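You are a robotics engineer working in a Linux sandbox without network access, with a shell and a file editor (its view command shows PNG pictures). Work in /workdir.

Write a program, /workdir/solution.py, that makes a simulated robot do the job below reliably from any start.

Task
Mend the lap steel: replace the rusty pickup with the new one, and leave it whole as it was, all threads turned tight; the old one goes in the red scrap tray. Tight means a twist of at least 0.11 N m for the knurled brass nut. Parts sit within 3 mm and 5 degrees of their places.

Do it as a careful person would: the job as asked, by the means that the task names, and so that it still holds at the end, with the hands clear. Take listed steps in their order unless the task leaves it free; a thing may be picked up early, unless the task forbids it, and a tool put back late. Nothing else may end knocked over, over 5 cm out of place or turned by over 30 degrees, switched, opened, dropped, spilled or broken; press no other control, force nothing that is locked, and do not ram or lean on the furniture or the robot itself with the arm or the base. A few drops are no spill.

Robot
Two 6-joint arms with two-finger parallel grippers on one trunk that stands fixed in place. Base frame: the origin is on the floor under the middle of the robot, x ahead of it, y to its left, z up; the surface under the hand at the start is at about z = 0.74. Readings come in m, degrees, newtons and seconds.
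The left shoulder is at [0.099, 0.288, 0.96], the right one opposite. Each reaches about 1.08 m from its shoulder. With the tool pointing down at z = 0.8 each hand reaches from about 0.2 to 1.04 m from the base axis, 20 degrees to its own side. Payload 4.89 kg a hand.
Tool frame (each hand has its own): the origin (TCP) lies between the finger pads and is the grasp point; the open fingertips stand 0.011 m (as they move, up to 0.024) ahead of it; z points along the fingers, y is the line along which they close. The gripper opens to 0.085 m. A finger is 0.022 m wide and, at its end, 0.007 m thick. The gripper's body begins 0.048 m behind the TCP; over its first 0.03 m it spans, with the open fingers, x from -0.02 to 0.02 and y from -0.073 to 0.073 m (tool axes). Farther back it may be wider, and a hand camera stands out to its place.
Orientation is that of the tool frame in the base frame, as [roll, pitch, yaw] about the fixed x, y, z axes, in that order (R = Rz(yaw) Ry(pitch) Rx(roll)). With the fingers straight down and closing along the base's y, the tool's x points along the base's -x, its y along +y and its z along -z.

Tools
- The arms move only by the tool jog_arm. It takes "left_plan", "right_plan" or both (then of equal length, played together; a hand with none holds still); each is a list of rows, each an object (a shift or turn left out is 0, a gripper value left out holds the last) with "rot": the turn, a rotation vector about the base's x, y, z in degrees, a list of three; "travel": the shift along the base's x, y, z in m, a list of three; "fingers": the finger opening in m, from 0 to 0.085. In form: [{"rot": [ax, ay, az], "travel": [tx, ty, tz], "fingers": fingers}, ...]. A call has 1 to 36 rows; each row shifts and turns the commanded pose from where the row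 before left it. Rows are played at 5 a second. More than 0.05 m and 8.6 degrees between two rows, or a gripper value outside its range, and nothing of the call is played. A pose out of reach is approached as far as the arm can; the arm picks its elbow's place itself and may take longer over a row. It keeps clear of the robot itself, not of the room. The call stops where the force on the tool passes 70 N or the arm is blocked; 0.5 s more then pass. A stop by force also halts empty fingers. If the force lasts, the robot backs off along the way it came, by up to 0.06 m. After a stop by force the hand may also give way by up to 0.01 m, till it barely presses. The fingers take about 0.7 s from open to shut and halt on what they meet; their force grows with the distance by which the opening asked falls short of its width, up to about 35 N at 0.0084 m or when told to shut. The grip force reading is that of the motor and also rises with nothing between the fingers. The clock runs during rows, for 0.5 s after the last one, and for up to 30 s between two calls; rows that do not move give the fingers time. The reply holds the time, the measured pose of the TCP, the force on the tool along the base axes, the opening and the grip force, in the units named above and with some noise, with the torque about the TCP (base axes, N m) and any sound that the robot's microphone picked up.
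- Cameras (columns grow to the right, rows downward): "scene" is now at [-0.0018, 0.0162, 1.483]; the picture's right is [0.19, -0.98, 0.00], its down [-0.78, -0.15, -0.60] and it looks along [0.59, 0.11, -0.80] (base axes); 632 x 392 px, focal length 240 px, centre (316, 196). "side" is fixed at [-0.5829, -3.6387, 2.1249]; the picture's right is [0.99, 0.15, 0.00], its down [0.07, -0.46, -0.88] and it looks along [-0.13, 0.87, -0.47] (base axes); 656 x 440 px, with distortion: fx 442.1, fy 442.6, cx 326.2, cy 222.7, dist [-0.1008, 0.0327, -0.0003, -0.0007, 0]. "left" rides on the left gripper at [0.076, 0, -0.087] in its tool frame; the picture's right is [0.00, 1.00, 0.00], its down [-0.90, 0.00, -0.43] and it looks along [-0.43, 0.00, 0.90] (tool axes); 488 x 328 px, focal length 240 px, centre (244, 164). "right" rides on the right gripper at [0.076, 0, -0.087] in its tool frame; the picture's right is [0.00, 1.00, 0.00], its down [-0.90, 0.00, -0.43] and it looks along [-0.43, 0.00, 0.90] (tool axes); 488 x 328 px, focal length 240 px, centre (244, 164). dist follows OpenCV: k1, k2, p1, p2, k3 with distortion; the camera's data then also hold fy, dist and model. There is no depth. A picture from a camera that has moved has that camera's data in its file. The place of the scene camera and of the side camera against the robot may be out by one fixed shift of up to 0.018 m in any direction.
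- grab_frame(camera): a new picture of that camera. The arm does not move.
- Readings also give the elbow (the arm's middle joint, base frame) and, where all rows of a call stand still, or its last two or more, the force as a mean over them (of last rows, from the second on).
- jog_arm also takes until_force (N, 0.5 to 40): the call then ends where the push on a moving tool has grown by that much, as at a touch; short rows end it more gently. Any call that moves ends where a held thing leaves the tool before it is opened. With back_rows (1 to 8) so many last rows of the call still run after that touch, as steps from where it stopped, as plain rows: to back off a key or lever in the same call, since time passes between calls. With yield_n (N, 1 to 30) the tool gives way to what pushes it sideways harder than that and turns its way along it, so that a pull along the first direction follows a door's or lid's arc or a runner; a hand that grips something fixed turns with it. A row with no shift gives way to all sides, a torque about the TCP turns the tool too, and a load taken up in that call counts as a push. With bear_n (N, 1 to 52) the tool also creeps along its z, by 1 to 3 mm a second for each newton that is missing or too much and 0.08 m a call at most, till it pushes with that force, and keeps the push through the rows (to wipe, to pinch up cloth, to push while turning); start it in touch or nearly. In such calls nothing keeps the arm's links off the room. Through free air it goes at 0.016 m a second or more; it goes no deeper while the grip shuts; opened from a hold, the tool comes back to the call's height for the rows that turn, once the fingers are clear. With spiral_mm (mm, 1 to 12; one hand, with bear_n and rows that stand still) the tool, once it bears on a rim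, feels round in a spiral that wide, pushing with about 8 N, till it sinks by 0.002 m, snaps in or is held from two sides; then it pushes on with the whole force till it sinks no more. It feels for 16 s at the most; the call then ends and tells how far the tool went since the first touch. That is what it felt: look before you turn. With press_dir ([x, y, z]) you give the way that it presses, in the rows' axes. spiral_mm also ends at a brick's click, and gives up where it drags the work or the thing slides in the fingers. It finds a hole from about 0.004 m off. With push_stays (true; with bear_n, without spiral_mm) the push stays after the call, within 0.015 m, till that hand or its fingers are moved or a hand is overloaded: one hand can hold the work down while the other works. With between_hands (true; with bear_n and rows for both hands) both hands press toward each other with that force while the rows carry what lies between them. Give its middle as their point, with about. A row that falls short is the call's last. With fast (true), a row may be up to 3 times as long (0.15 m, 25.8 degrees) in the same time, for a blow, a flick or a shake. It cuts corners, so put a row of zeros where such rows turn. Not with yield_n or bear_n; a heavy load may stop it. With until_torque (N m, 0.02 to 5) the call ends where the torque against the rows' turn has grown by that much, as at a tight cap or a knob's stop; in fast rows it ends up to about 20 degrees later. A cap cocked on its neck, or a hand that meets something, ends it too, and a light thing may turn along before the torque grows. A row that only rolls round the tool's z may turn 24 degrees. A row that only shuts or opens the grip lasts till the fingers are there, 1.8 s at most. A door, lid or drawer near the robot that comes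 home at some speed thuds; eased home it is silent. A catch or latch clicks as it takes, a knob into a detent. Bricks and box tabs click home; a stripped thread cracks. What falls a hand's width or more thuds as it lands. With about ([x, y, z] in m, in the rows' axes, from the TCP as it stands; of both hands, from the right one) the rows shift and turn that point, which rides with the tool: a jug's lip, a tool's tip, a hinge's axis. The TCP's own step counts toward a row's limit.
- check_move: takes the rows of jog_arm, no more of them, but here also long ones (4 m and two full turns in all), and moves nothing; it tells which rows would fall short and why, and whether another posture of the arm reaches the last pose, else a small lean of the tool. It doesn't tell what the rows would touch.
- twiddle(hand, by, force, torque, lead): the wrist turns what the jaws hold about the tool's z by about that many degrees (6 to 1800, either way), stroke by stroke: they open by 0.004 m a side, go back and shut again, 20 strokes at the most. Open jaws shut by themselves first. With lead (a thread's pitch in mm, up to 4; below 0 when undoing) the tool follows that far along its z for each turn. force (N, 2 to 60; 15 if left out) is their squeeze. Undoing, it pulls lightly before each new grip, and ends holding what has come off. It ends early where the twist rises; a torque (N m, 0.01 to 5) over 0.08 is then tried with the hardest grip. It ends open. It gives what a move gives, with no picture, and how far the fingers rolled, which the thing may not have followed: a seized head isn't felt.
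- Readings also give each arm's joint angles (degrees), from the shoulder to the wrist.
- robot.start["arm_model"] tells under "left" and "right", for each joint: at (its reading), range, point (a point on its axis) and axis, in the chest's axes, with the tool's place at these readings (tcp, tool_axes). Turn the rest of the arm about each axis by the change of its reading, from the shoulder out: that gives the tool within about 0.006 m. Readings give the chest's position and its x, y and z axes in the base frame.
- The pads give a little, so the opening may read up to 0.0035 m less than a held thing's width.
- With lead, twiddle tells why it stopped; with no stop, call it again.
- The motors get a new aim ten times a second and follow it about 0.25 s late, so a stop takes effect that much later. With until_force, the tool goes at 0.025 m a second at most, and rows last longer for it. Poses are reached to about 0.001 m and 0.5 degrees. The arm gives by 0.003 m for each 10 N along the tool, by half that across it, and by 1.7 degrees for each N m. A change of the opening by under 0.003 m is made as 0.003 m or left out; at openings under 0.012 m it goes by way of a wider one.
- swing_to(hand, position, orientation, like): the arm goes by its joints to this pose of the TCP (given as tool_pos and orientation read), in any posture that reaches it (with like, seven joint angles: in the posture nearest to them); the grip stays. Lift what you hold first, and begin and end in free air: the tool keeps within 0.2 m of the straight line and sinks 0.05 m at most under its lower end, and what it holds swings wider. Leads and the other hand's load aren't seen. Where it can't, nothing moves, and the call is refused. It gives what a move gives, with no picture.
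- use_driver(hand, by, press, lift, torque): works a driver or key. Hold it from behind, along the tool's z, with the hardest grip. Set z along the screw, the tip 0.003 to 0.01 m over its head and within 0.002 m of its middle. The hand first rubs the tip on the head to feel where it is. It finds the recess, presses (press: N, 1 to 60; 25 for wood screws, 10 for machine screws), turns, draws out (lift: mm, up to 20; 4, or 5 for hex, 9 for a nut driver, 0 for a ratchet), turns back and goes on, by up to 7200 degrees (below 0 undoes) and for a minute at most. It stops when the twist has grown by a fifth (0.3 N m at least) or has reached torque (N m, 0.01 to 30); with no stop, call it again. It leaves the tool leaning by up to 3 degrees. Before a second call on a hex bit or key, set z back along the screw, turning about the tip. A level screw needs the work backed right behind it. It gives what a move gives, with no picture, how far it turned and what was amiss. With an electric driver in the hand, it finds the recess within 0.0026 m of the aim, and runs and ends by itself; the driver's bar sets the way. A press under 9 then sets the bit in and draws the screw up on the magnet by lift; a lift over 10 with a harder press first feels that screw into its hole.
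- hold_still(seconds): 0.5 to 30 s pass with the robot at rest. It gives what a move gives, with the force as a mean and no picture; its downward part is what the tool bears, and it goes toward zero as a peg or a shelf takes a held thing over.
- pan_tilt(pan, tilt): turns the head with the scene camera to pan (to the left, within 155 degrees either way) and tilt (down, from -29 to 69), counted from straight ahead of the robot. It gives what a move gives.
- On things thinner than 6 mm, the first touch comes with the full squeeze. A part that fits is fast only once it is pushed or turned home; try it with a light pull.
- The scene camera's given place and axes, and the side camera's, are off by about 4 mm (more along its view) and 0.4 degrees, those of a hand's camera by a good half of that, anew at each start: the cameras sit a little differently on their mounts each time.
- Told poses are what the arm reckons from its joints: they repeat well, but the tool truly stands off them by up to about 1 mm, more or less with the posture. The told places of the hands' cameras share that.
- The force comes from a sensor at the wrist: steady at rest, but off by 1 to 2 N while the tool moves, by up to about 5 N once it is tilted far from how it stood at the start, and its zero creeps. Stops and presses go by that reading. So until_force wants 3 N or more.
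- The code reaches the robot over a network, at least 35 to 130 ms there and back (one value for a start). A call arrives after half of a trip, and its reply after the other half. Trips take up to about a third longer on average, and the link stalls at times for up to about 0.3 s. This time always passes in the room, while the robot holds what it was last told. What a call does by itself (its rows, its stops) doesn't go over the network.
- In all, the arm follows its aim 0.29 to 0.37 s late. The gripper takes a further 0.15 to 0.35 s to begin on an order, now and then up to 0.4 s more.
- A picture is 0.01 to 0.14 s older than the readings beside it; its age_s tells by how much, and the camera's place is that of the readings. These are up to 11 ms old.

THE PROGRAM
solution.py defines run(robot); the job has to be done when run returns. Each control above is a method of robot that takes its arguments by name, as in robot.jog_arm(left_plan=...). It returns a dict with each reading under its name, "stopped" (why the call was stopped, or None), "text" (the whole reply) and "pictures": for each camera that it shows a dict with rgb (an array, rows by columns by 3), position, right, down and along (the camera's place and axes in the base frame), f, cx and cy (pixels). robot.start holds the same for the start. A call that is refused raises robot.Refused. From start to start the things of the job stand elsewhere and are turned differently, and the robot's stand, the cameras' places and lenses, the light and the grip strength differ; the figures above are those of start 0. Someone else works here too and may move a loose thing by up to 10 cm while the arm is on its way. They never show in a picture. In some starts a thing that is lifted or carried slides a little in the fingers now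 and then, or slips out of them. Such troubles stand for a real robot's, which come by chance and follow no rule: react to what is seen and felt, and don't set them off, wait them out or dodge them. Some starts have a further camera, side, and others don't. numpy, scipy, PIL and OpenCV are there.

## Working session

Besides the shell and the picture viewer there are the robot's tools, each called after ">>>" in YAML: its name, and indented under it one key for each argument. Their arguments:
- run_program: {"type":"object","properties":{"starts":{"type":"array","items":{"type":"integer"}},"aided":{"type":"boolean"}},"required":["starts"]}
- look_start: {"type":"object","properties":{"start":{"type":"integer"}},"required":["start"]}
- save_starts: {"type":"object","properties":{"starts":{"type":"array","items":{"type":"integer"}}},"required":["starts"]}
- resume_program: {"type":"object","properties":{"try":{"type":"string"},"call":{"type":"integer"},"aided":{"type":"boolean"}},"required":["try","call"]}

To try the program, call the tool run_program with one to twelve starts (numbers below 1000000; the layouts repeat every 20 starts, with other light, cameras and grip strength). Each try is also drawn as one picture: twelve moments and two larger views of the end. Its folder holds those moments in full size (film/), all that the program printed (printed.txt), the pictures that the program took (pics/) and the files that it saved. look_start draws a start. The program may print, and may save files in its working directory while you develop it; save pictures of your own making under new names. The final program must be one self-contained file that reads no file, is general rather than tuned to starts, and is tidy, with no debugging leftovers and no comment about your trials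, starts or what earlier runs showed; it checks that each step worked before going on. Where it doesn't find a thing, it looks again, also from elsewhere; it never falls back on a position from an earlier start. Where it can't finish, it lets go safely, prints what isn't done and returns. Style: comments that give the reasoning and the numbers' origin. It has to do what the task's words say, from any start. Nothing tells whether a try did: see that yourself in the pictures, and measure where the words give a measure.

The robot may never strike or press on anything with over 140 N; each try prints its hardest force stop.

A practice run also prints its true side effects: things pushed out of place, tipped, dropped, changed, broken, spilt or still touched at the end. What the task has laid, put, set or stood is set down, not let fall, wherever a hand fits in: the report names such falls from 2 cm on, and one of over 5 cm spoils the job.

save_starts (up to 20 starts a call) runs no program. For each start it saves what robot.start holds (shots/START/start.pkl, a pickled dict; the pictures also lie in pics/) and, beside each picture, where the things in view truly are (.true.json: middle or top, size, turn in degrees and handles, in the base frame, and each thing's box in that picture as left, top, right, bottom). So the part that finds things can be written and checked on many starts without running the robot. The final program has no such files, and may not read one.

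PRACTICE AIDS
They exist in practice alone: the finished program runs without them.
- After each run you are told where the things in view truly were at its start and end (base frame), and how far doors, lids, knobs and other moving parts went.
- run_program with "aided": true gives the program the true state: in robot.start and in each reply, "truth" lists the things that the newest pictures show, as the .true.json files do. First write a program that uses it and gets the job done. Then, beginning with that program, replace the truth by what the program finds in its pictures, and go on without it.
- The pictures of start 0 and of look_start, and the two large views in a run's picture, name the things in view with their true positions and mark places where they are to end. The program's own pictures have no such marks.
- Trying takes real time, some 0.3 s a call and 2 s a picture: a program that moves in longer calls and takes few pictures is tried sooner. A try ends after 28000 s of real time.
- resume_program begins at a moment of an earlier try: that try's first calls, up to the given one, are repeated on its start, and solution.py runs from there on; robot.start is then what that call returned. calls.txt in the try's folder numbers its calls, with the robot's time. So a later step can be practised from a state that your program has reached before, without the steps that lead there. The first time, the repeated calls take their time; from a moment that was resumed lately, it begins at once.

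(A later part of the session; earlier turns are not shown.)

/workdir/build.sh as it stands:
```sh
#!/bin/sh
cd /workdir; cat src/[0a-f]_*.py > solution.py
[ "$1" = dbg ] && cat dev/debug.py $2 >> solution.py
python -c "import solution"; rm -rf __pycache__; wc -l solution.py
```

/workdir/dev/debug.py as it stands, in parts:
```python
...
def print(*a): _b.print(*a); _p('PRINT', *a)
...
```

```bash
cd /workdir && cat dev/debug.py; cat dev/rep.py | head -60; ./build.sh dbg
```

```text
# ======== development wrappers (not part of the final program) ========
import pickle as _pk, traceback as _tb, builtins as _b
_LOG, _OUT = [], []
def _p(*a): _OUT.append(' '.join(str(x) for x in a))
def _ps(T): return f"{np.round(T[:3, 3] * 1000, 1).tolist()} yaw {yaw_of(T):.1f} tilt {tilt_of(T):.1f}"
def print(*a): _b.print(*a); _p('PRINT', *a)
class _Spy:
    def __init__(s, r): s._r = r; s.start = r.start; s.Refused = r.Refused
    def __getattr__(s, n):
        def f(**kw):
            r = getattr(s._r, n)(**kw); _N[0] += 1
            if n == 'grab_frame': _LOG.append(dict(n=_N[0], cam=kw['camera'], pic=r['pictures'][kw['camera']], truth=r.get('truth')))
            elif 'left_tool_pos' in r:
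                side = 'right_' if 'right_plan' in kw else 'left_'; g = lambda k: r[side + k]
                _p(f"#{_N[0]} {n}{' R' * (side == 'right_')} {({k: v for k, v in kw.items() if 'plan' not in k and k != 'hand'}) or ''} t={r['time']} p={g('tool_pos')} o={g('orientation')} F={g('ft_force')} T={g('wrist_torque')} w={g('width')} g={g('gripper_force')}", f"J={g('joint angles')}" * bool(tilt_of(frame((0, 0, 0), *g('orientation'))) < 170), r.get('fingers rolled', ''), (r['stopped'] or '')[:90], [l for l in r['text'].split('\n') if 'sound' in l or 'heard' in l] or '')
            return r
        return f
_N = [0]
_look = Job.look
def look(s):
    v = _look(s); _LOG[-1].update(tool=v.tool, opening=v.opening, mount=s.mount, held=s.held and s.held.name, grip=s.grip, places={k.name: p.copy() for k, p in s.places.items()}); _p(f'#{_N[0]} look'); return v
Job.look = look
_bf = best_fit
def best_fit(view, thing, guesses, spread):
    p = _bf(view, thing, guesses, spread)
    q = best_of(fit(view, thing, g, spread) for g in ([p] if p is not None else guesses))[1]
    _p('   FIT', thing.name, {LYING: 'lying', LEVEL: 'level', GRIPPED: 'gripped'}.get(spread, 'level'), f'q={q:.2f}', None if p is None else _ps(p), '| hand ' + _ps(inv(view.tool) @ p) if p is not None and spread == GRIPPED else '')
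    return p
def _fmt(x):
    if isinstance(x, Thing): return x.name
    if isinstance(x, Grasp): return f'Grasp({_ps(x.tool)} open {x.opening*1000:.1f} depth {x.depth*1000:.1f} plain {x.plain})'
    if isinstance(x, tuple): return ' '.join(str(_fmt(y)) for y in x)
    if isinstance(x, np.ndarray): return _ps(x) if x.shape == (4, 4) else np.round(x, 4).tolist()
    return x
def _wrap(name):
    f = getattr(Job, name)
    def g(s, *a):
        _p('>>', name, *[_fmt(x) for x in a if not callable(x)])
        r = f(s, *a)
        if r is not None: _p('<<', name, _fmt(r))
        return r
    setattr(Job, name, g)
for _n in 'attempt pick lower_to height_over free_spot is_seated is_scrapped release measure_guitar find look_round drag_clear lay_out let_down turn_over hand_over take_hold grasp_of find_tray'.split(): _wrap(_n)
_run = run
def run(robot):
    try: _run(_Spy(robot))
    except Exception: print(_tb.format_exc())
    finally:
        open('out.txt', 'w').write('\n'.join(_OUT) + '\n'); _pk.dump(_LOG, open('log.pkl', 'wb'))
import sys, glob, re, numpy as np
for d in sorted(sum([glob.glob(f'/workdir/runs/{a}_start*') for a in sys.argv[1:]], []), key=lambda d: int(d.split('start')[-1])):
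    T = open(d + '/out.txt').read().split('\n'); out = []; step = ''
    for i, l in enumerate(T):
        if l.startswith('>> attempt'): step = l[11:]
        if l.startswith('>> lower_to') and step in ('fit the new pickup', 'put the hand rest back', 'run the nut down'):
            g = np.array(eval(re.search(r'\[.*?\]', l)[0])); gy = float(re.search(r'yaw (\S+)', l)[1])
            j = next((j for j in range(i, len(T)) if T[j].startswith(('<< lower_to', 'PRINT'))), None)
            if T[j].startswith('PRINT'): continue
            f = T[j - 2]; m = re.search(r'q=(\S+) (\[.*?\]) yaw (\S+) tilt (\S+)', f)
            out.append(step.split()[-2 if 'fit' not in step else -1] + (f' {np.round(np.array(eval(m[2])) - g, 1).tolist()} {float(m[3]) - gy:.1f}' if m else ' None'))
    print(d.split('/')[-1], ' | '.join(out), 'spirals', sum('spiral_mm' in l for l in T), 'nofit', sum('FIT' in l and 'None' in l for l in T), 'minq', min(float(re.search(r'q=(\S+)', l)[1]) for l in T if 'FIT' in l and 'None' not in l), 'g', max(float(re.search(r' g=(\S+)', l)[1]) for l in T if ' g=' in l))
1518 solution.py
```

>>> run_program:
  starts: [83,96]
  aided: true

```text
start 83: the program ran to its end; ended at 682 s after 261 calls; force stops 0; side effects: none; picture: runs/042_start83/film.png
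truly, at the start (base frame, m): new pickup middle [0.524, 0.294, 0.751], turned -155.0 degrees; hand rest middle [0.675, 0.05, 0.796], turned -90.0 degrees; knurled brass nut middle [0.617, 0.05, 0.806], turned -90.0 degrees; rusty pickup middle [0.675, 0.05, 0.777], turned -90.0 degrees; scrap top [0.755, 0.275, 0.744], turned -90.0 degrees; lap steel guitar middle [0.675, -0.161, 0.774], turned -90.0 degrees; red scrap tray middle [0.755, 0.275, 0.754], turned -90.0 degrees; leaflet middle [0.936, -0.064, 0.873], turned -83.0 degrees
truly, at the end (base frame, m): new pickup middle [0.674, 0.05, 0.777], turned -90.0 degrees; hand rest middle [0.674, 0.05, 0.796], turned -90.0 degrees; knurled brass nut middle [0.616, 0.05, 0.806], turned -130.0 degrees; rusty pickup middle [0.753, 0.275, 0.755], turned -90.0 degrees; scrap top [0.755, 0.275, 0.744], turned -90.0 degrees; lap steel guitar middle [0.674, -0.161, 0.774], turned -90.0 degrees; red scrap tray middle [0.755, 0.275, 0.754], turned -90.0 degrees; leaflet middle [0.936, -0.064, 0.873], turned -83.0 degrees; yellow lead middle [0.43, -0.728, 0.743]; yellow plug middle [0.561, -0.701, 0.746], turned -90.0 degrees
Setback in 'fit the new pickup': the new pickup slipped out of the fingers.
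The nut took a twist of 0.29 N m.
The lap steel is mended, and the rusty pickup lies in the scrap tray.

start 96: the program ran to its end; ended at 652 s after 242 calls; force stops 0; side effects: none; picture: runs/042_start96/film.png
truly, at the start (base frame, m): new pickup middle [0.444, 0.244, 0.751], turned 144.0 degrees; hand rest middle [0.575, 0.05, 0.796], turned -90.0 degrees; knurled brass nut middle [0.517, 0.05, 0.806], turned -90.0 degrees; rusty pickup middle [0.575, 0.05, 0.777], turned -90.0 degrees; scrap top [0.655, 0.275, 0.744], turned -90.0 degrees; lap steel guitar middle [0.575, -0.161, 0.774], turned -90.0 degrees; red scrap tray middle [0.655, 0.275, 0.754], turned -90.0 degrees; leaflet middle [0.819, -0.039, 0.873], turned -93.0 degrees
truly, at the end (base frame, m): new pickup middle [0.575, 0.05, 0.777], turned 90.0 degrees; hand rest middle [0.574, 0.05, 0.796], turned -90.0 degrees; knurled brass nut middle [0.516, 0.05, 0.806], turned -115.0 degrees; rusty pickup middle [0.656, 0.274, 0.755], turned -93.0 degrees; scrap top [0.655, 0.275, 0.744], turned -90.0 degrees; lap steel guitar middle [0.574, -0.16, 0.774], turned -90.0 degrees; leaflet middle [0.819, -0.039, 0.873], turned -93.0 degrees; red scrap tray middle [0.655, 0.275, 0.754], turned -90.0 degrees; yellow plug middle [0.461, -0.701, 0.746], turned -90.0 degrees; yellow lead middle [0.33, -0.728, 0.743]; yellow plug middle [0.461, -0.755, 0.746], turned -90.0 degrees
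The nut took a twist of 0.28 N m.
The lap steel is mended, and the rusty pickup lies in the scrap tray.
```

```bash
cd /workdir && cat > solution.py <<'E'
def run(robot):
    print(robot.start["text"][:700])
    r = robot.grab_frame(camera="left")
    for t in r.get("truth") or []:
        if "nut" in str(t): print(str(t)[:400])
E
awk '$2>690 && $2<1010' runs/041_start96/calls.txt | tr '\n' ';' | sed 's/ s jog_arm/j/g; s/ s grab_frame/G/g'
```

```text
314 691.7j;315 691.8G;316 694.7j;317 694.8G;318 697.8j;319 697.9G;320 702.8j;321 704.3j;322 708.1j;323 709.0j;324 711.6j;325 713.2j;326 714.9j;327 715.9j;328 720.8j;329 728.8j;330 731.9j;331 733.3j;332 734.6j;333 736.8j;334 737.9j;335 743.1j;336 743.2G;337 746.2j;338 746.3G;339 749.2j;340 749.3G;341 753.9j;342 755.5j;343 758.9j;344 759.8j;345 760.8j;346 761.7j;347 764.3j;348 765.6j;349 767.6j;350 769.2 s hold_still;351 770.7j;352 773.5j;353 773.6G;354 776.5j;355 776.6G;356 779.4j;357 779.4G;358 783.4j;359 785.0j;360 789.3j;361 789.4G;362 790.4j;363 791.3j;364 793.5j;365 795.0j;366 796.8j;367 798.0j;368 801.2j;369 801.3G;370 802.9j;371 804.9j;372 804.9G;373 805.9j;374 810.3j;375 810.4G;376 813.0j;377 816.0j;378 817.1j;379 817.2G;380 819.6j;381 825.0j;382 833.0j;383 836.3j;384 837.7j;385 839.2j;386 840.4j;387 841.5j;388 844.3j;389 844.4G;390 847.4j;391 847.5G;392 850.4j;393 850.5G;394 855.2j;395 856.8j;396 860.5j;397 861.5j;398 862.5j;399 865.0j;400 866.6j;401 868.3j;402 869.3j;403 874.2j;404 882.2j;405 885.4j;406 886.8j;407 888.1j;408 890.3j;409 891.4j;410 896.7j;411 896.8G;412 899.8j;413 899.9G;414 902.9j;415 903.0G;416 907.9j;417 909.5j;418 912.9j;419 913.8j;420 914.8j;421 915.8j;422 918.3j;423 919.9j;424 921.6j;425 922.7j;426 924.8j;427 932.7j;428 935.4j;429 936.7j;430 938.3j;431 940.2j;432 941.4j;433 944.4j;434 944.5G;435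 947.6j;436 947.7G;437 950.7j;438 950.8G;439 955.6j;440 957.2j;441 961.4j;442 961.5G;443 962.5j;444 963.4j;445 964.4j;446 966.6j;447 967.9j;448 969.7j;449 970.8j;450 972.1j;451 973.8 s hold_still;452 974.9j;453 977.7j;454 977.8G;455 980.7j;456 980.8G;457 983.6j;458 983.7G;459 988.4j;460 990.0j;461 994.4j;462 994.6G;463 995.6j;464 996.5j;465 997.5j;466 999.6j;467 1001.2j;468 1003.0j;469 1004.1j;470 1006.7j;471 1006.8G;472 1008.5j;
```

>>> resume_program:
  try: "040_start83"
  call: 241
  aided: true

```text
start 83: the program ran to its end; ended at 549 s after 1 calls; force stops 0; side effects: none; picture: runs/043_start83/film.png
truly, at the start (base frame, m): new pickup middle [0.524, 0.294, 0.751], turned -155.0 degrees; hand rest middle [0.675, 0.05, 0.796], turned -90.0 degrees; knurled brass nut middle [0.617, 0.05, 0.806], turned -90.0 degrees; rusty pickup middle [0.675, 0.05, 0.777], turned -90.0 degrees; scrap top [0.755, 0.275, 0.744], turned -90.0 degrees; lap steel guitar middle [0.675, -0.161, 0.774], turned -90.0 degrees; red scrap tray middle [0.755, 0.275, 0.754], turned -90.0 degrees; leaflet middle [0.936, -0.064, 0.873], turned -83.0 degrees
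truly, at the end (base frame, m): new pickup middle [0.674, 0.05, 0.777], turned -90.0 degrees; hand rest middle [0.673, 0.05, 0.796], turned -90.0 degrees; knurled brass nut middle [0.482, -0.054, 0.756], turned 105.0 degrees; rusty pickup middle [0.755, 0.276, 0.755], turned -94.0 degrees; lap steel guitar middle [0.674, -0.161, 0.774], turned -90.0 degrees; red scrap tray middle [0.755, 0.275, 0.754], turned -90.0 degrees; yellow lead middle [0.43, -0.728, 0.743]; yellow plug middle [0.561, -0.701, 0.746], turned -90.0 degrees; leaflet middle [0.936, -0.064, 0.873], turned -83.0 degrees
time: 548.8
left_tool_pos: [0.4847, -0.0513, 0.8148]
left_orientation: [-179.8, 20.1, -179.7]
left_ft_force: [1.3, 0.9, 1.6]
left_wrist_torque: [-0.08, 0.26, -0.04]
left_width: 0.0192
left_gripper_force: 0.2
left_joint angles: [40.7, 31.9, 0.0, 109.3, 156.8, 102.9, 39.2]
left_elbow: [0.226, 0.2681, 1.3208]
right_tool_pos: [0.4206, -0.4798, 1.1001]
right_orientation: [-179.9, 0.1, 180.0]
right_ft_force: [0.7, -0.3, 0.6]
right_wrist_torque: [0.05, 0.12, -0.03]
right_width: 0.0851
right_gripper_force: 0.2
right_joint angles: [-30.9, -20.9, 0.0, 113.1, 92.3, 90.0, -30.9]
right_elbow: [-0.067, -0.3359, 1.3571]
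left joints allow a turn about the tool's z of: [210.0, -130.0]
chest position: [-0.0, 
{'name': 'knurled brass nut', 'centre': [0.486, -0.053, 0.755], 'size': [0.02, 0.019, 0.011], 'yaw': 106.0, 'tilt': 159, 'foot_top_z': [0.746, 0.763]}
```

>>> resume_program:
  try: "040_start83"
  call: 242
  aided: true

```text
start 83: the program ran to its end; ended at 549 s after 1 calls; force stops 0; side effects: none; picture: runs/044_start83/film.png
truly, at the start (base frame, m): new pickup middle [0.524, 0.294, 0.751], turned -155.0 degrees; hand rest middle [0.675, 0.05, 0.796], turned -90.0 degrees; knurled brass nut middle [0.617, 0.05, 0.806], turned -90.0 degrees; rusty pickup middle [0.675, 0.05, 0.777], turned -90.0 degrees; scrap top [0.755, 0.275, 0.744], turned -90.0 degrees; lap steel guitar middle [0.675, -0.161, 0.774], turned -90.0 degrees; red scrap tray middle [0.755, 0.275, 0.754], turned -90.0 degrees; leaflet middle [0.936, -0.064, 0.873], turned -83.0 degrees
truly, at the end (base frame, m): new pickup middle [0.674, 0.05, 0.777], turned -90.0 degrees; hand rest middle [0.673, 0.05, 0.796], turned -90.0 degrees; knurled brass nut middle [0.484, -0.054, 0.745], turned 105.0 degrees; rusty pickup middle [0.755, 0.276, 0.755], turned -94.0 degrees; lap steel guitar middle [0.674, -0.161, 0.774], turned -90.0 degrees; red scrap tray middle [0.755, 0.275, 0.754], turned -90.0 degrees; yellow lead middle [0.43, -0.728, 0.743]; yellow plug middle [0.561, -0.701, 0.746], turned -90.0 degrees; leaflet middle [0.936, -0.064, 0.873], turned -83.0 degrees
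time: 549.3
left_tool_pos: [0.4849, -0.0515, 0.8154]
left_orientation: [-179.3, 19.9, -178.5]
left_ft_force: [1.4, 0.9, 1.8]
left_wrist_torque: [-0.09, 0.3, -0.05]
left_width: 0.0
left_gripper_force: 24.5
left_joint angles: [40.6, 31.8, 0.0, 109.3, 156.5, 102.6, 40.2]
left_elbow: [0.225, 0.2691, 1.3208]
right_tool_pos: [0.4207, -0.4798, 1.1001]
right_orientation: [-179.9, 0.1, 180.0]
right_ft_force: [0.5, -0.2, 0.0]
right_wrist_torque: [0.04, 0.08, -0.03]
right_width: 0.0851
right_gripper_force: 0.2
right_joint angles: [-30.9, -20.9, 0.0, 113.1, 92.3, 90.0, -30.9]
right_elbow: [-0.067, -0.3359, 1.3571]
left joints allow a turn about the tool's z of: [210.0, -130.0]
chest position: [0.0001, -
{'name': 'knurled brass nut', 'centre': [0.484, -0.054, 0.745], 'size': [0.02, 0.019, 0.011], 'yaw': 105.0, 'tilt': 180, 'foot_top_z': [0.74, 0.751]}
```

>>> resume_program:
  try: "041_start96"
  call: 348
  aided: true

```text
start 96: the program ran to its end; ended at 766 s after 1 calls; force stops 0; side effects: ls nut is still touched; picture: runs/045_start96/film.png
truly, at the start (base frame, m): new pickup middle [0.444, 0.244, 0.751], turned 144.0 degrees; hand rest middle [0.575, 0.05, 0.796], turned -90.0 degrees; knurled brass nut middle [0.517, 0.05, 0.806], turned -90.0 degrees; rusty pickup middle [0.575, 0.05, 0.777], turned -90.0 degrees; scrap top [0.655, 0.275, 0.744], turned -90.0 degrees; lap steel guitar middle [0.575, -0.161, 0.774], turned -90.0 degrees; red scrap tray middle [0.655, 0.275, 0.754], turned -90.0 degrees; leaflet middle [0.819, -0.039, 0.873], turned -93.0 degrees
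truly, at the end (base frame, m): hand rest middle [0.574, 0.05, 0.796], turned -90.0 degrees; knurled brass nut middle [0.397, -0.083, 0.75], turned 2.0 degrees; lap steel guitar middle [0.575, -0.161, 0.774], turned -90.0 degrees; yellow plug middle [0.461, -0.701, 0.746], turned -90.0 degrees; leaflet middle [0.819, -0.039, 0.873], turned -93.0 degrees; red scrap tray middle [0.655, 0.275, 0.754], turned -90.0 degrees; yellow lead middle [0.33, -0.728, 0.743]; yellow plug middle [0.461, -0.755, 0.746], turned -90.0 degrees
time: 765.6
left_tool_pos: [0.3961, -0.0831, 0.7765]
left_orientation: [-179.5, -0.1, 179.6]
left_ft_force: [0.5, -0.1, 0.0]
left_mean force: [0.44, -0.39, -0.11]
left_wrist_torque: [-0.01, 0.06, -0.02]
left_width: 0.0108
left_gripper_force: 26.5
left_joint angles: [43.3, 33.2, 0.0, 106.1, 139.5, 89.6, 42.9]
left_elbow: [0.225, 0.2553, 1.3149]
right_tool_pos: [0.4195, -0.4797, 1.1001]
right_orientation: [-180.0, -0.1, 179.6]
right_ft_force: [0.8, 0.7, -0.5]
right_mean force: [0.52, 0.64, -0.4]
right_wrist_torque: [-0.08, 0.12, -0.02]
right_width: 0.0853
right_gripper_force: 0.1
right_joint angles: [-31.0, -21.0, 0.0, 113.1, 92.0, 90.1, -30.6]
right_elbow: [-0.0669, -0.3359, 1.357]
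left joint
{'name': 'knurled brass nut', 'centre': [0.397, -0.083, 0.75], 'size': [0.02, 0.019, 0.011], 'yaw': 2.0, 'tilt': 89, 'foot_top_z': [0.737, 0.762]}
```

>>> resume_program:
  try: "041_start96"
  call: 349
  aided: true

```text
start 96: the program ran to its end; ended at 768 s after 1 calls; force stops 0; side effects: ls nut is still touched; picture: runs/046_start96/film.png
truly, at the start (base frame, m): new pickup middle [0.444, 0.244, 0.751], turned 144.0 degrees; hand rest middle [0.575, 0.05, 0.796], turned -90.0 degrees; knurled brass nut middle [0.517, 0.05, 0.806], turned -90.0 degrees; rusty pickup middle [0.575, 0.05, 0.777], turned -90.0 degrees; scrap top [0.655, 0.275, 0.744], turned -90.0 degrees; lap steel guitar middle [0.575, -0.161, 0.774], turned -90.0 degrees; red scrap tray middle [0.655, 0.275, 0.754], turned -90.0 degrees; leaflet middle [0.819, -0.039, 0.873], turned -93.0 degrees
truly, at the end (base frame, m): knurled brass nut middle [0.397, -0.083, 0.765], turned 2.0 degrees; lap steel guitar middle [0.575, -0.161, 0.774], turned -90.0 degrees; leaflet middle [0.819, -0.039, 0.873], turned -93.0 degrees; yellow plug middle [0.461, -0.701, 0.746], turned -90.0 degrees; red scrap tray middle [0.655, 0.275, 0.754], turned -90.0 degrees; yellow lead middle [0.33, -0.728, 0.743]; yellow plug middle [0.461, -0.755, 0.746], turned -90.0 degrees
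time: 767.4
left_tool_pos: [0.3963, -0.0828, 0.7923]
left_orientation: [-179.5, -0.1, 179.6]
left_ft_force: [-0.1, -0.6, -1.1]
left_wrist_torque: [0.04, 0.01, -0.03]
left_width: 0.0108
left_gripper_force: 26.8
left_joint angles: [43.2, 31.6, 0.0, 105.7, 137.5, 89.5, 42.8]
left_elbow: [0.217, 0.263, 1.3219]
right_tool_pos: [0.4195, -0.4793, 1.1]
right_orientation: [-180.0, -0.1, 179.6]
right_ft_force: [0.9, 0.6, -0.6]
right_wrist_torque: [-0.08, 0.12, -0.01]
right_width: 0.0853
right_gripper_force: 0.1
right_joint angles: [-31.0, -21.0, 0.0, 113.1, 92.0, 90.1, -30.6]
right_elbow: [-0.0671, -0.336, 1.3571]
left joints allow a turn about the tool's z of: [210.0, -130.0]
chest position: [0.0, 0.
{'name': 'knurled brass nut', 'centre': [0.397, -0.083, 0.765], 'size': [0.02, 0.019, 0.011], 'yaw': 2.0, 'tilt': 89, 'foot_top_z': [0.753, 0.778]}
```

>>> resume_program:
  try: "041_start96"
  call: 523
  aided: true

```text
start 96: the program ran to its end; ended at 1082 s after 1 calls; force stops 0; side effects: none; picture: runs/047_start96/film.png
truly, at the start (base frame, m): new pickup middle [0.444, 0.244, 0.751], turned 144.0 degrees; hand rest middle [0.575, 0.05, 0.796], turned -90.0 degrees; knurled brass nut middle [0.517, 0.05, 0.806], turned -90.0 degrees; rusty pickup middle [0.575, 0.05, 0.777], turned -90.0 degrees; scrap top [0.655, 0.275, 0.744], turned -90.0 degrees; lap steel guitar middle [0.575, -0.161, 0.774], turned -90.0 degrees; red scrap tray middle [0.655, 0.275, 0.754], turned -90.0 degrees; leaflet middle [0.819, -0.039, 0.873], turned -93.0 degrees
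truly, at the end (base frame, m): new pickup middle [0.575, 0.05, 0.777], turned -90.0 degrees; hand rest middle [0.574, 0.05, 0.796], turned -90.0 degrees; knurled brass nut middle [0.398, -0.083, 0.75], turned -3.0 degrees; rusty pickup middle [0.654, 0.274, 0.755], turned -93.0 degrees; scrap top [0.655, 0.275, 0.744], turned -90.0 degrees; leaflet middle [0.819, -0.039, 0.873], turned -93.0 degrees; red scrap tray middle [0.655, 0.275, 0.754], turned -90.0 degrees; lap steel guitar middle [0.575, -0.161, 0.774], turned -90.0 degrees; yellow plug middle [0.461, -0.701, 0.746], turned -90.0 degrees; yellow lead middle [0.33, -0.728, 0.743]; yellow plug middle [0.461, -0.755, 0.746], turned -90.0 degrees
time: 1081.6
left_tool_pos: [0.6366, 0.1114, 1.0066]
left_orientation: [-180.0, 2.0, -171.4]
left_ft_force: [0.2, -0.6, -0.5]
left_wrist_torque: [0.06, 0.07, -0.03]
left_width: 0.0853
left_gripper_force: 0.0
left_joint angles: [16.6, 21.7, 0.0, 84.5, 108.0, 90.8, 25.2]
left_elbow: [0.208, 0.368, 1.3549]
right_tool_pos: [0.4195, -0.4793, 1.1]
right_orientation: [-180.0, -0.1, 179.6]
right_ft_force: [0.2, 0.8, -0.1]
right_wrist_torque: [-0.11, 0.04, -0.02]
right_width: 0.0853
right_gripper_force: 0.1
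right_joint angles: [-30.9, -21.0, 0.0, 113.1, 92.0, 90.1, -30.6]
right_elbow: [-0.0671, -0.336, 1.3571]
left joints allow a turn about the tool's z of: [200.0, -150.0]
chest position: [-0.0001, 0
{'name': 'knurled brass nut', 'centre': [0.398, -0.083, 0.75], 'size': [0.02, 0.019, 0.011], 'yaw': -3.0, 'tilt': 90, 'foot_top_z': [0.737, 0.762]}
```

```bash
cd /workdir && cat > solution.py <<'E'
def run(robot):
    print(robot.start["stopped"], "|", robot.start["text"][-400:])
    r = robot.hold_still(seconds=1)
    print(r["stopped"], r["left_width"], r["left_gripper_force"])
E
grep -n "lost_load" dev/final_candidate.py; cd runs/041_start96/pics; ls *.png | tail -6; python - <<'E'
import glob
from PIL import Image
fs=sorted(glob.glob('*_left.png'))[-4:]
fs2=sorted(glob.glob('../../040_start83/pics/*_left.png'))[-1:]
first=sorted(glob.glob('*_left.png'))[4:5]
ims=[Image.open(f) for f in first+fs+fs2]
W,H=ims[0].size
M=Image.new('RGB',(W*3,H*2))
for i,im in enumerate(ims): M.paste(im,((i%3)*W,(i//3)*H))
M.save('/workdir/dev/end96.png'); print(first,fs,fs2)
E
```

```text
764:    def lost_load(self):
1074:        if self.held and (self.arm.lost_load or self.arm.opening < self.held.height - 0.004):
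527_left.png
545_left.png
548_left.png
551_left.png
553_left.png
555_left.png
['015_left.png'] ['548_left.png', '551_left.png', '553_left.png', '555_left.png'] ['../../040_start83/pics/385_left.png']
```

>>> resume_program:
  try: "041_start96"
  call: 349
  aided: true

```text
start 96: the program ran to its end; ended at 769 s after 1 calls; force stops 0; side effects: none; picture: runs/048_start96/film.png
truly, at the start (base frame, m): new pickup middle [0.444, 0.244, 0.751], turned 144.0 degrees; hand rest middle [0.575, 0.05, 0.796], turned -90.0 degrees; knurled brass nut middle [0.517, 0.05, 0.806], turned -90.0 degrees; rusty pickup middle [0.575, 0.05, 0.777], turned -90.0 degrees; scrap top [0.655, 0.275, 0.744], turned -90.0 degrees; lap steel guitar middle [0.575, -0.161, 0.774], turned -90.0 degrees; red scrap tray middle [0.655, 0.275, 0.754], turned -90.0 degrees; leaflet middle [0.819, -0.039, 0.873], turned -93.0 degrees
truly, at the end (base frame, m): knurled brass nut middle [0.397, -0.088, 0.75], turned 0.0 degrees; lap steel guitar middle [0.575, -0.161, 0.774], turned -90.0 degrees; leaflet middle [0.819, -0.039, 0.873], turned -93.0 degrees; yellow plug middle [0.461, -0.701, 0.746], turned -90.0 degrees; red scrap tray middle [0.655, 0.275, 0.754], turned -90.0 degrees; yellow lead middle [0.33, -0.728, 0.743]; yellow plug middle [0.461, -0.755, 0.746], turned -90.0 degrees
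stopped in row 5 (left hand): the held thing left the tool; the commanded pose is now the measured one | 1
right_joint angles: [-31.0, -21.0, 0.0, 113.1, 92.0, 90.1, -30.6]
right_elbow: [-0.0671, -0.336, 1.3571]
left joints allow a turn about the tool's z of: [210.0, -130.0]
chest position: [0.0, 0.0, 0.9598]
chest axes: [[1.0, 0.0, 0.0], [0.0, 1.0, 0.0], [0.0, 0.0, 1.0]]
head pan, tilt: [4.9, 53.2]
stopped in row 5 (left hand): the held thing left the tool; the commanded pose is now the measured one
None 0.0 20.4
```

View /workdir/dev/end96.png

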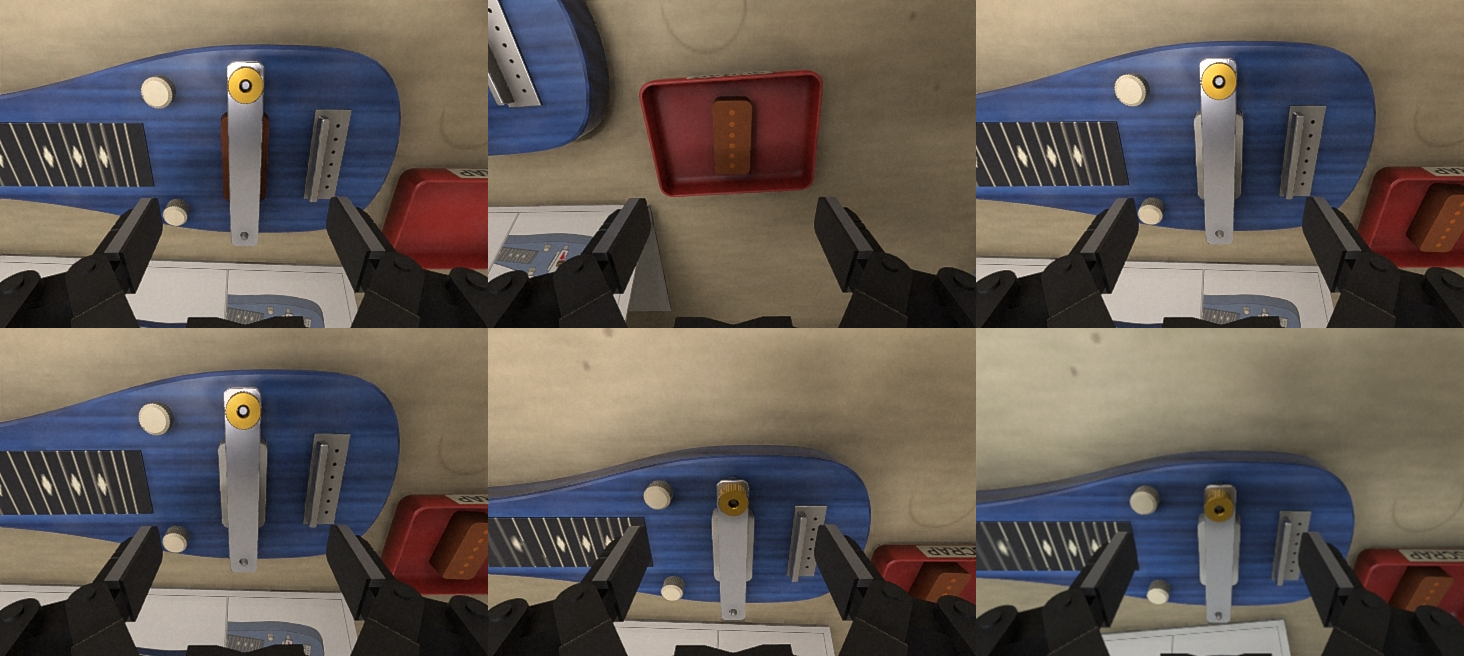

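```bash
cd /workdir && ./build.sh && md5sum solution.py dev/final_candidate.py runs/041_start96/solution.py
```

```text
1467 solution.py
6407b3040af18e49f88c985a00ec4406  solution.py
6407b3040af18e49f88c985a00ec4406  dev/final_candidate.py
6407b3040af18e49f88c985a00ec4406  runs/041_start96/solution.py
```

>>> run_program:
  starts: [1001,2003,3006,4007,5009,6010,7013,8016,9018,10019]

```text
start 1001: the program ran to its end; ended at 659 s after 234 calls; force stops 0; side effects: none; picture: runs/049_start1001/film.png
truly, at the start (base frame, m): new pickup middle [0.359, -0.031, 0.751], turned 55.0 degrees; hand rest middle [0.575, 0.05, 0.796], turned -90.0 degrees; knurled brass nut middle [0.517, 0.05, 0.806], turned -90.0 degrees; rusty pickup middle [0.575, 0.05, 0.777], turned -90.0 degrees; scrap top [0.655, 0.275, 0.744], turned -90.0 degrees; red scrap tray middle [0.655, 0.275, 0.754], turned -90.0 degrees; leaflet middle [0.819, -0.086, 0.873], turned -105.0 degrees; lap steel guitar middle [0.575, -0.161, 0.774], turned -90.0 degrees
truly, at the end (base frame, m): new pickup middle [0.573, 0.05, 0.777], turned 90.0 degrees; hand rest middle [0.573, 0.05, 0.796], turned -90.0 degrees; knurled brass nut middle [0.515, 0.05, 0.806], turned 165.0 degrees; rusty pickup middle [0.654, 0.275, 0.755], turned -93.0 degrees; scrap top [0.655, 0.275, 0.744], turned -90.0 degrees; lap steel guitar middle [0.574, -0.16, 0.774], turned -90.0 degrees; red scrap tray middle [0.655, 0.275, 0.754], turned -90.0 degrees; leaflet middle [0.819, -0.086, 0.873], turned -105.0 degrees; yellow plug middle [0.461, -0.701, 0.746], turned -90.0 degrees; yellow lead middle [0.33, -0.728, 0.743]; yellow plug middle [0.461, -0.755, 0.746], turned -90.0 degrees
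The nut took a twist of 0.22 N m.
The lap steel is mended, and the rusty pickup lies in the scrap tray.

start 2003: the program ran to its end; ended at 690 s after 254 calls; force stops 0; side effects: none; picture: runs/049_start2003/film.png
truly, at the start (base frame, m): new pickup middle [0.524, 0.294, 0.751], turned -155.0 degrees; hand rest middle [0.675, 0.05, 0.796], turned -90.0 degrees; knurled brass nut middle [0.617, 0.05, 0.806], turned -90.0 degrees; rusty pickup middle [0.675, 0.05, 0.777], turned -90.0 degrees; scrap top [0.755, 0.275, 0.744], turned -90.0 degrees; lap steel guitar middle [0.675, -0.161, 0.774], turned -90.0 degrees; red scrap tray middle [0.755, 0.275, 0.754], turned -90.0 degrees
truly, at the end (base frame, m): new pickup middle [0.673, 0.05, 0.777], turned -90.0 degrees; hand rest middle [0.674, 0.05, 0.796], turned -90.0 degrees; knurled brass nut middle [0.616, 0.05, 0.806], turned -95.0 degrees; rusty pickup middle [0.754, 0.275, 0.755], turned -93.0 degrees; scrap top [0.755, 0.275, 0.744], turned -90.0 degrees; lap steel guitar middle [0.674, -0.161, 0.774], turned -90.0 degrees; red scrap tray middle [0.755, 0.275, 0.754], turned -90.0 degrees; leaflet middle [0.936, -0.064, 0.873], turned -83.0 degrees; yellow lead middle [0.43, -0.728, 0.743]; yellow plug middle [0.561, -0.701, 0.746], turned -90.0 degrees
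Setback in 'fit the new pickup': the new pickup is no longer where it was.
The nut took a twist of 0.32 N m.
The lap steel is mended, and the rusty pickup lies in the scrap tray.

start 3006: the program ran to its end; ended at 697 s after 268 calls; force stops 0; side effects: none; picture: runs/049_start3006/film.png
truly, at the start (base frame, m): new pickup middle [0.524, -0.013, 0.751], turned 27.0 degrees; hand rest middle [0.675, 0.05, 0.796], turned -90.0 degrees; knurled brass nut middle [0.617, 0.05, 0.806], turned -90.0 degrees; rusty pickup middle [0.675, 0.05, 0.777], turned -90.0 degrees; scrap top [0.643, 0.328, 0.744], turned -48.0 degrees; red scrap tray middle [0.643, 0.328, 0.754], turned -48.0 degrees; lap steel guitar middle [0.675, -0.161, 0.774], turned -90.0 degrees; leaflet middle [0.96, 0.104, 0.873], turned -90.0 degrees
truly, at the end (base frame, m): new pickup middle [0.675, 0.05, 0.777], turned 90.0 degrees; hand rest middle [0.674, 0.05, 0.796], turned -90.0 degrees; knurled brass nut middle [0.616, 0.05, 0.806], turned -117.0 degrees; rusty pickup middle [0.642, 0.327, 0.755], turned -48.0 degrees; scrap top [0.643, 0.328, 0.744], turned -48.0 degrees; lap steel guitar middle [0.675, -0.161, 0.774], turned -90.0 degrees; red scrap tray middle [0.643, 0.328, 0.754], turned -48.0 degrees; leaflet middle [0.96, 0.104, 0.873], turned -90.0 degrees; yellow lead middle [0.43, -0.728, 0.743]; yellow plug middle [0.561, -0.701, 0.746], turned -90.0 degrees
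Setback in 'fit the new pickup': the new pickup is no longer where it was.
The nut took a twist of 0.18 N m.
The lap steel is mended, and the rusty pickup lies in the scrap tray.

start 4007: the program ran to its end; ended at 644 s after 239 calls; force stops 0; side effects: none; picture: runs/049_start4007/film.png
truly, at the start (base frame, m): new pickup middle [0.449, 0.067, 0.751], turned 89.0 degrees; hand rest middle [0.675, 0.05, 0.796], turned -90.0 degrees; knurled brass nut middle [0.617, 0.05, 0.806], turned -90.0 degrees; rusty pickup middle [0.675, 0.05, 0.777], turned -90.0 degrees; scrap top [0.755, 0.275, 0.744], turned -90.0 degrees; lap steel guitar middle [0.675, -0.161, 0.774], turned -90.0 degrees; leaflet middle [0.898, -0.128, 0.873], turned -90.0 degrees; red scrap tray middle [0.755, 0.275, 0.754], turned -90.0 degrees
truly, at the end (base frame, m): new pickup middle [0.674, 0.05, 0.777], turned 90.0 degrees; hand rest middle [0.674, 0.05, 0.796], turned -90.0 degrees; knurled brass nut middle [0.616, 0.05, 0.806], turned -106.0 degrees; rusty pickup middle [0.753, 0.276, 0.755], turned -90.0 degrees; scrap top [0.755, 0.275, 0.744], turned -90.0 degrees; lap steel guitar middle [0.675, -0.161, 0.774], turned -90.0 degrees; red scrap tray middle [0.755, 0.275, 0.754], turned -90.0 degrees; leaflet middle [0.898, -0.128, 0.873], turned -90.0 degrees; yellow lead middle [0.43, -0.728, 0.743]; yellow plug middle [0.561, -0.701, 0.746], turned -90.0 degrees
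The nut took a twist of 0.21 N m.
The lap steel is mended, and the rusty pickup lies in the scrap tray.

start 5009: the program ran to its end; ended at 640 s after 239 calls; force stops 0; side effects: none; picture: runs/049_start5009/film.png
truly, at the start (base frame, m): new pickup middle [0.469, 0.294, 0.751], turned -74.0 degrees; hand rest middle [0.625, 0.05, 0.796], turned -90.0 degrees; knurled brass nut middle [0.567, 0.05, 0.806], turned -90.0 degrees; rusty pickup middle [0.625, 0.05, 0.777], turned -90.0 degrees; scrap top [0.705, 0.275, 0.744], turned -90.0 degrees; lap steel guitar middle [0.625, -0.161, 0.774], turned -90.0 degrees; red scrap tray middle [0.705, 0.275, 0.754], turned -90.0 degrees
truly, at the end (base frame, m): new pickup middle [0.624, 0.051, 0.777], turned -90.0 degrees; hand rest middle [0.624, 0.05, 0.796], turned -90.0 degrees; knurled brass nut middle [0.566, 0.05, 0.806], turned -110.0 degrees; rusty pickup middle [0.703, 0.273, 0.755], turned -93.0 degrees; scrap top [0.705, 0.275, 0.744], turned -90.0 degrees; lap steel guitar middle [0.625, -0.16, 0.774], turned -90.0 degrees; leaflet middle [0.882, 0.084, 0.873], turned -92.0 degrees; red scrap tray middle [0.705, 0.275, 0.754], turned -90.0 degrees; yellow plug middle [0.511, -0.701, 0.746], turned -90.0 degrees; yellow lead middle [0.38, -0.728, 0.743]
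The nut took a twist of 0.28 N m.
The lap steel is mended, and the rusty pickup lies in the scrap tray.

start 6010: the program ran to its end; ended at 658 s after 238 calls; force stops 0; side effects: none; picture: runs/049_start6010/film.png
truly, at the start (base frame, m): new pickup middle [0.458, 0.172, 0.751], turned -174.0 degrees; hand rest middle [0.575, 0.05, 0.796], turned -90.0 degrees; knurled brass nut middle [0.517, 0.05, 0.806], turned -90.0 degrees; rusty pickup middle [0.575, 0.05, 0.777], turned -90.0 degrees; scrap top [0.591, 0.297, 0.744], turned 131.0 degrees; lap steel guitar middle [0.575, -0.161, 0.774], turned -90.0 degrees; red scrap tray middle [0.591, 0.297, 0.754], turned 131.0 degrees; leaflet middle [0.851, -0.062, 0.873], turned -93.0 degrees
truly, at the end (base frame, m): new pickup middle [0.575, 0.05, 0.777], turned -90.0 degrees; hand rest middle [0.574, 0.049, 0.796], turned -90.0 degrees; knurled brass nut middle [0.516, 0.05, 0.806], turned -107.0 degrees; rusty pickup middle [0.589, 0.299, 0.755], turned -48.0 degrees; scrap top [0.591, 0.297, 0.744], turned 131.0 degrees; lap steel guitar middle [0.575, -0.161, 0.774], turned -90.0 degrees; red scrap tray middle [0.591, 0.297, 0.754], turned 131.0 degrees; leaflet middle [0.851, -0.062, 0.873], turned -93.0 degrees; yellow plug middle [0.461, -0.701, 0.746], turned -90.0 degrees; yellow lead middle [0.33, -0.728, 0.743]; yellow plug middle [0.461, -0.755, 0.746], turned -90.0 degrees
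The nut took a twist of 0.23 N m.
The lap steel is mended, and the rusty pickup lies in the scrap tray.

start 7013: the program ran to its end; ended at 679 s after 254 calls; force stops 0; side effects: none; picture: runs/049_start7013/film.png
truly, at the start (base frame, m): new pickup middle [0.376, 0.308, 0.751], turned 139.0 degrees; hand rest middle [0.575, 0.15, 0.796], turned -90.0 degrees; knurled brass nut middle [0.517, 0.15, 0.806], turned -90.0 degrees; rusty pickup middle [0.575, 0.15, 0.777], turned -90.0 degrees; scrap top [0.655, 0.375, 0.744], turned -90.0 degrees; red scrap tray middle [0.655, 0.375, 0.754], turned -90.0 degrees; lap steel guitar middle [0.575, -0.061, 0.774], turned -90.0 degrees; leaflet middle [0.848, 0.152, 0.873], turned -91.0 degrees
truly, at the end (base frame, m): new pickup middle [0.573, 0.15, 0.777], turned 90.0 degrees; hand rest middle [0.574, 0.15, 0.796], turned -90.0 degrees; knurled brass nut middle [0.515, 0.15, 0.806], turned -159.0 degrees; rusty pickup middle [0.654, 0.375, 0.755], turned -93.0 degrees; scrap top [0.655, 0.375, 0.744], turned -90.0 degrees; lap steel guitar middle [0.574, -0.06, 0.774], turned -90.0 degrees; red scrap tray middle [0.655, 0.375, 0.754], turned -90.0 degrees; leaflet middle [0.848, 0.152, 0.873], turned -91.0 degrees; yellow plug middle [0.461, -0.601, 0.746], turned -90.0 degrees; yellow plug middle [0.461, -0.655, 0.746], turned -90.0 degrees; yellow lead middle [0.33, -0.628, 0.743]; red plug middle [0.461, -0.717, 0.746], turned -90.0 degrees
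Setback in 'take the nut off': the brass nut slipped out of the fingers.
The nut took a twist of 0.21 N m.
The lap steel is mended, and the rusty pickup lies in the scrap tray.

start 8016: the program ran to its end; ended at 712 s after 277 calls; force stops 0; side effects: none; picture: runs/049_start8016/film.png
truly, at the start (base frame, m): new pickup middle [0.444, 0.244, 0.751], turned 144.0 degrees; hand rest middle [0.575, 0.05, 0.796], turned -90.0 degrees; knurled brass nut middle [0.517, 0.05, 0.806], turned -90.0 degrees; rusty pickup middle [0.575, 0.05, 0.777], turned -90.0 degrees; scrap top [0.655, 0.275, 0.744], turned -90.0 degrees; lap steel guitar middle [0.575, -0.161, 0.774], turned -90.0 degrees; leaflet middle [0.819, -0.04, 0.873], turned -93.0 degrees; red scrap tray middle [0.655, 0.275, 0.754], turned -90.0 degrees
truly, at the end (base frame, m): new pickup middle [0.574, 0.05, 0.777], turned 90.0 degrees; hand rest middle [0.574, 0.05, 0.796], turned -90.0 degrees; knurled brass nut middle [0.516, 0.05, 0.806], turned -115.0 degrees; rusty pickup middle [0.654, 0.275, 0.755], turned -93.0 degrees; scrap top [0.655, 0.275, 0.744], turned -90.0 degrees; lap steel guitar middle [0.574, -0.161, 0.774], turned -90.0 degrees; leaflet middle [0.819, -0.04, 0.873], turned -93.0 degrees; red scrap tray middle [0.655, 0.275, 0.754], turned -90.0 degrees; yellow plug middle [0.461, -0.701, 0.746], turned -90.0 degrees; yellow lead middle [0.33, -0.728, 0.743]; yellow plug middle [0.461, -0.755, 0.746], turned -90.0 degrees
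Setback in 'put the hand rest back': the hand rest slipped out of the fingers.
Setback in 'put the hand rest back': the hand rest slipped out of the fingers.
The nut took a twist of 0.23 N m.
The lap steel is mended, and the rusty pickup lies in the scrap tray.

start 9018: the program ran to its end; ended at 668 s after 266 calls; force stops 0; side effects: none; picture: runs/049_start9018/film.png
truly, at the start (base frame, m): new pickup middle [0.547, 0.256, 0.751], turned -62.0 degrees; hand rest middle [0.675, 0.05, 0.796], turned -90.0 degrees; knurled brass nut middle [0.617, 0.05, 0.806], turned -90.0 degrees; rusty pickup middle [0.675, 0.05, 0.777], turned -90.0 degrees; scrap top [0.755, 0.275, 0.744], turned -90.0 degrees; red scrap tray middle [0.755, 0.275, 0.754], turned -90.0 degrees; lap steel guitar middle [0.675, -0.161, 0.774], turned -90.0 degrees; leaflet middle [0.973, -0.125, 0.873], turned -90.0 degrees
truly, at the end (base frame, m): new pickup middle [0.674, 0.05, 0.777], turned -90.0 degrees; hand rest middle [0.675, 0.05, 0.796], turned -91.0 degrees; knurled brass nut middle [0.616, 0.05, 0.806], turned -126.0 degrees; rusty pickup middle [0.757, 0.274, 0.755], turned -93.0 degrees; scrap top [0.755, 0.275, 0.744], turned -90.0 degrees; lap steel guitar middle [0.674, -0.161, 0.774], turned -90.0 degrees; red scrap tray middle [0.755, 0.275, 0.754], turned -90.0 degrees; leaflet middle [0.973, -0.125, 0.873], turned -90.0 degrees; yellow lead middle [0.43, -0.728, 0.743]; yellow plug middle [0.561, -0.701, 0.746], turned -90.0 degrees
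The nut took a twist of 0.18 N m.
The lap steel is mended, and the rusty pickup lies in the scrap tray.

start 10019: the program ran to its end; ended at 751 s after 302 calls; force stops 0; side effects: none; picture: runs/049_start10019/film.png
truly, at the start (base frame, m): new pickup middle [0.32, 0.037, 0.751], turned 61.0 degrees; hand rest middle [0.575, 0.1, 0.796], turned -90.0 degrees; knurled brass nut middle [0.517, 0.1, 0.806], turned -90.0 degrees; rusty pickup middle [0.575, 0.1, 0.777], turned -90.0 degrees; scrap top [0.655, 0.325, 0.744], turned -90.0 degrees; lap steel guitar middle [0.575, -0.111, 0.774], turned -90.0 degrees; red scrap tray middle [0.655, 0.325, 0.754], turned -90.0 degrees; leaflet middle [0.867, 0.021, 0.873], turned -93.0 degrees
truly, at the end (base frame, m): new pickup middle [0.573, 0.1, 0.777], turned 90.0 degrees; hand rest middle [0.573, 0.1, 0.796], turned -90.0 degrees; knurled brass nut middle [0.515, 0.1, 0.806], turned -59.0 degrees; rusty pickup middle [0.653, 0.325, 0.755], turned -93.0 degrees; scrap top [0.655, 0.325, 0.744], turned -90.0 degrees; lap steel guitar middle [0.574, -0.111, 0.774], turned -90.0 degrees; red scrap tray middle [0.655, 0.325, 0.754], turned -90.0 degrees; leaflet middle [0.867, 0.021, 0.873], turned -93.0 degrees; yellow plug middle [0.461, -0.651, 0.746], turned -90.0 degrees; yellow lead middle [0.33, -0.678, 0.743]; yellow plug middle [0.461, -0.705, 0.746], turned -90.0 degrees
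Setback in 'fit the new pickup': the new pickup is no longer where it was.
Setback in 'run the nut down': the brass nut slipped out of the fingers.
Setback in 'run the nut down': the brass nut doesn't come free.
The nut took a twist of 0.32 N m.
The lap steel is mended, and the rusty pickup lies in the scrap tray.
```

```bash
cd /workdir && md5sum solution.py && for d in runs/040_* runs/041_* runs/049_*; do echo "$d slips=$(grep -c slipped $d/printed.txt) moved=$(grep -c 'no longer' $d/printed.txt) $(grep -o 'twist of [0-9.]*' $d/printed.txt)"; done | awk '{print; split($2,a,"="); s+=a[2]; n+=(a[2]>0); split($3,b,"="); m+=(b[2]>0)} END{print "slips",s,"in",n,"tries; moved in",m}' | tail -32; python - <<'E'
import glob
from PIL import Image
ds=sorted(glob.glob('/workdir/runs/049_*'),key=lambda d:int(d.split('start')[-1]))
ims=[Image.open(sorted(glob.glob(d+'/pics/*_left.png'))[-2]).resize((366,246)) for d in ds]
M=Image.new('RGB',(366*4,246*3))
for i,im in enumerate(ims): M.paste(im,((i%4)*366,(i//4)*246))
M.save('/workdir/dev/end049.png')
E
```

```text
6407b3040af18e49f88c985a00ec4406  solution.py
runs/040_start80 slips=0 moved=0 twist of 0.24
runs/040_start81 slips=1 moved=0 twist of 0.27
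runs/040_start82 slips=0 moved=0 twist of 0.18
runs/040_start83 slips=2 moved=0 twist of 0.27
runs/040_start84 slips=0 moved=0 twist of 0.23
runs/040_start85 slips=0 moved=0 twist of 0.22
runs/040_start86 slips=0 moved=1 twist of 0.21
runs/040_start87 slips=0 moved=1 twist of 0.22
runs/040_start88 slips=0 moved=0 twist of 0.28
runs/040_start89 slips=0 moved=0 twist of 0.27
runs/041_start90 slips=1 moved=1 twist of 0.30
runs/041_start91 slips=0 moved=1 twist of 0.22
runs/041_start92 slips=0 moved=0 twist of 0.20
runs/041_start93 slips=0 moved=0 twist of 0.22
runs/041_start94 slips=0 moved=0 twist of 0.22
runs/041_start95 slips=0 moved=0 twist of 0.21
runs/041_start96 slips=7 moved=1 twist of 0.26
runs/041_start97 slips=0 moved=0 twist of 0.24
runs/041_start98 slips=0 moved=0 twist of 0.23
runs/041_start99 slips=1 moved=0 twist of 0.27
runs/049_start1001 slips=0 moved=0 twist of 0.22
runs/049_start10019 slips=1 moved=1 twist of 0.32
runs/049_start2003 slips=0 moved=1 twist of 0.32
runs/049_start3006 slips=0 moved=1 twist of 0.18
runs/049_start4007 slips=0 moved=0 twist of 0.21
runs/049_start5009 slips=0 moved=0 twist of 0.28
runs/049_start6010 slips=0 moved=0 twist of 0.23
runs/049_start7013 slips=1 moved=0 twist of 0.21
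runs/049_start8016 slips=2 moved=0 twist of 0.23
runs/049_start9018 slips=0 moved=0 twist of 0.18
slips 16 in 8 tries; moved in 8
```

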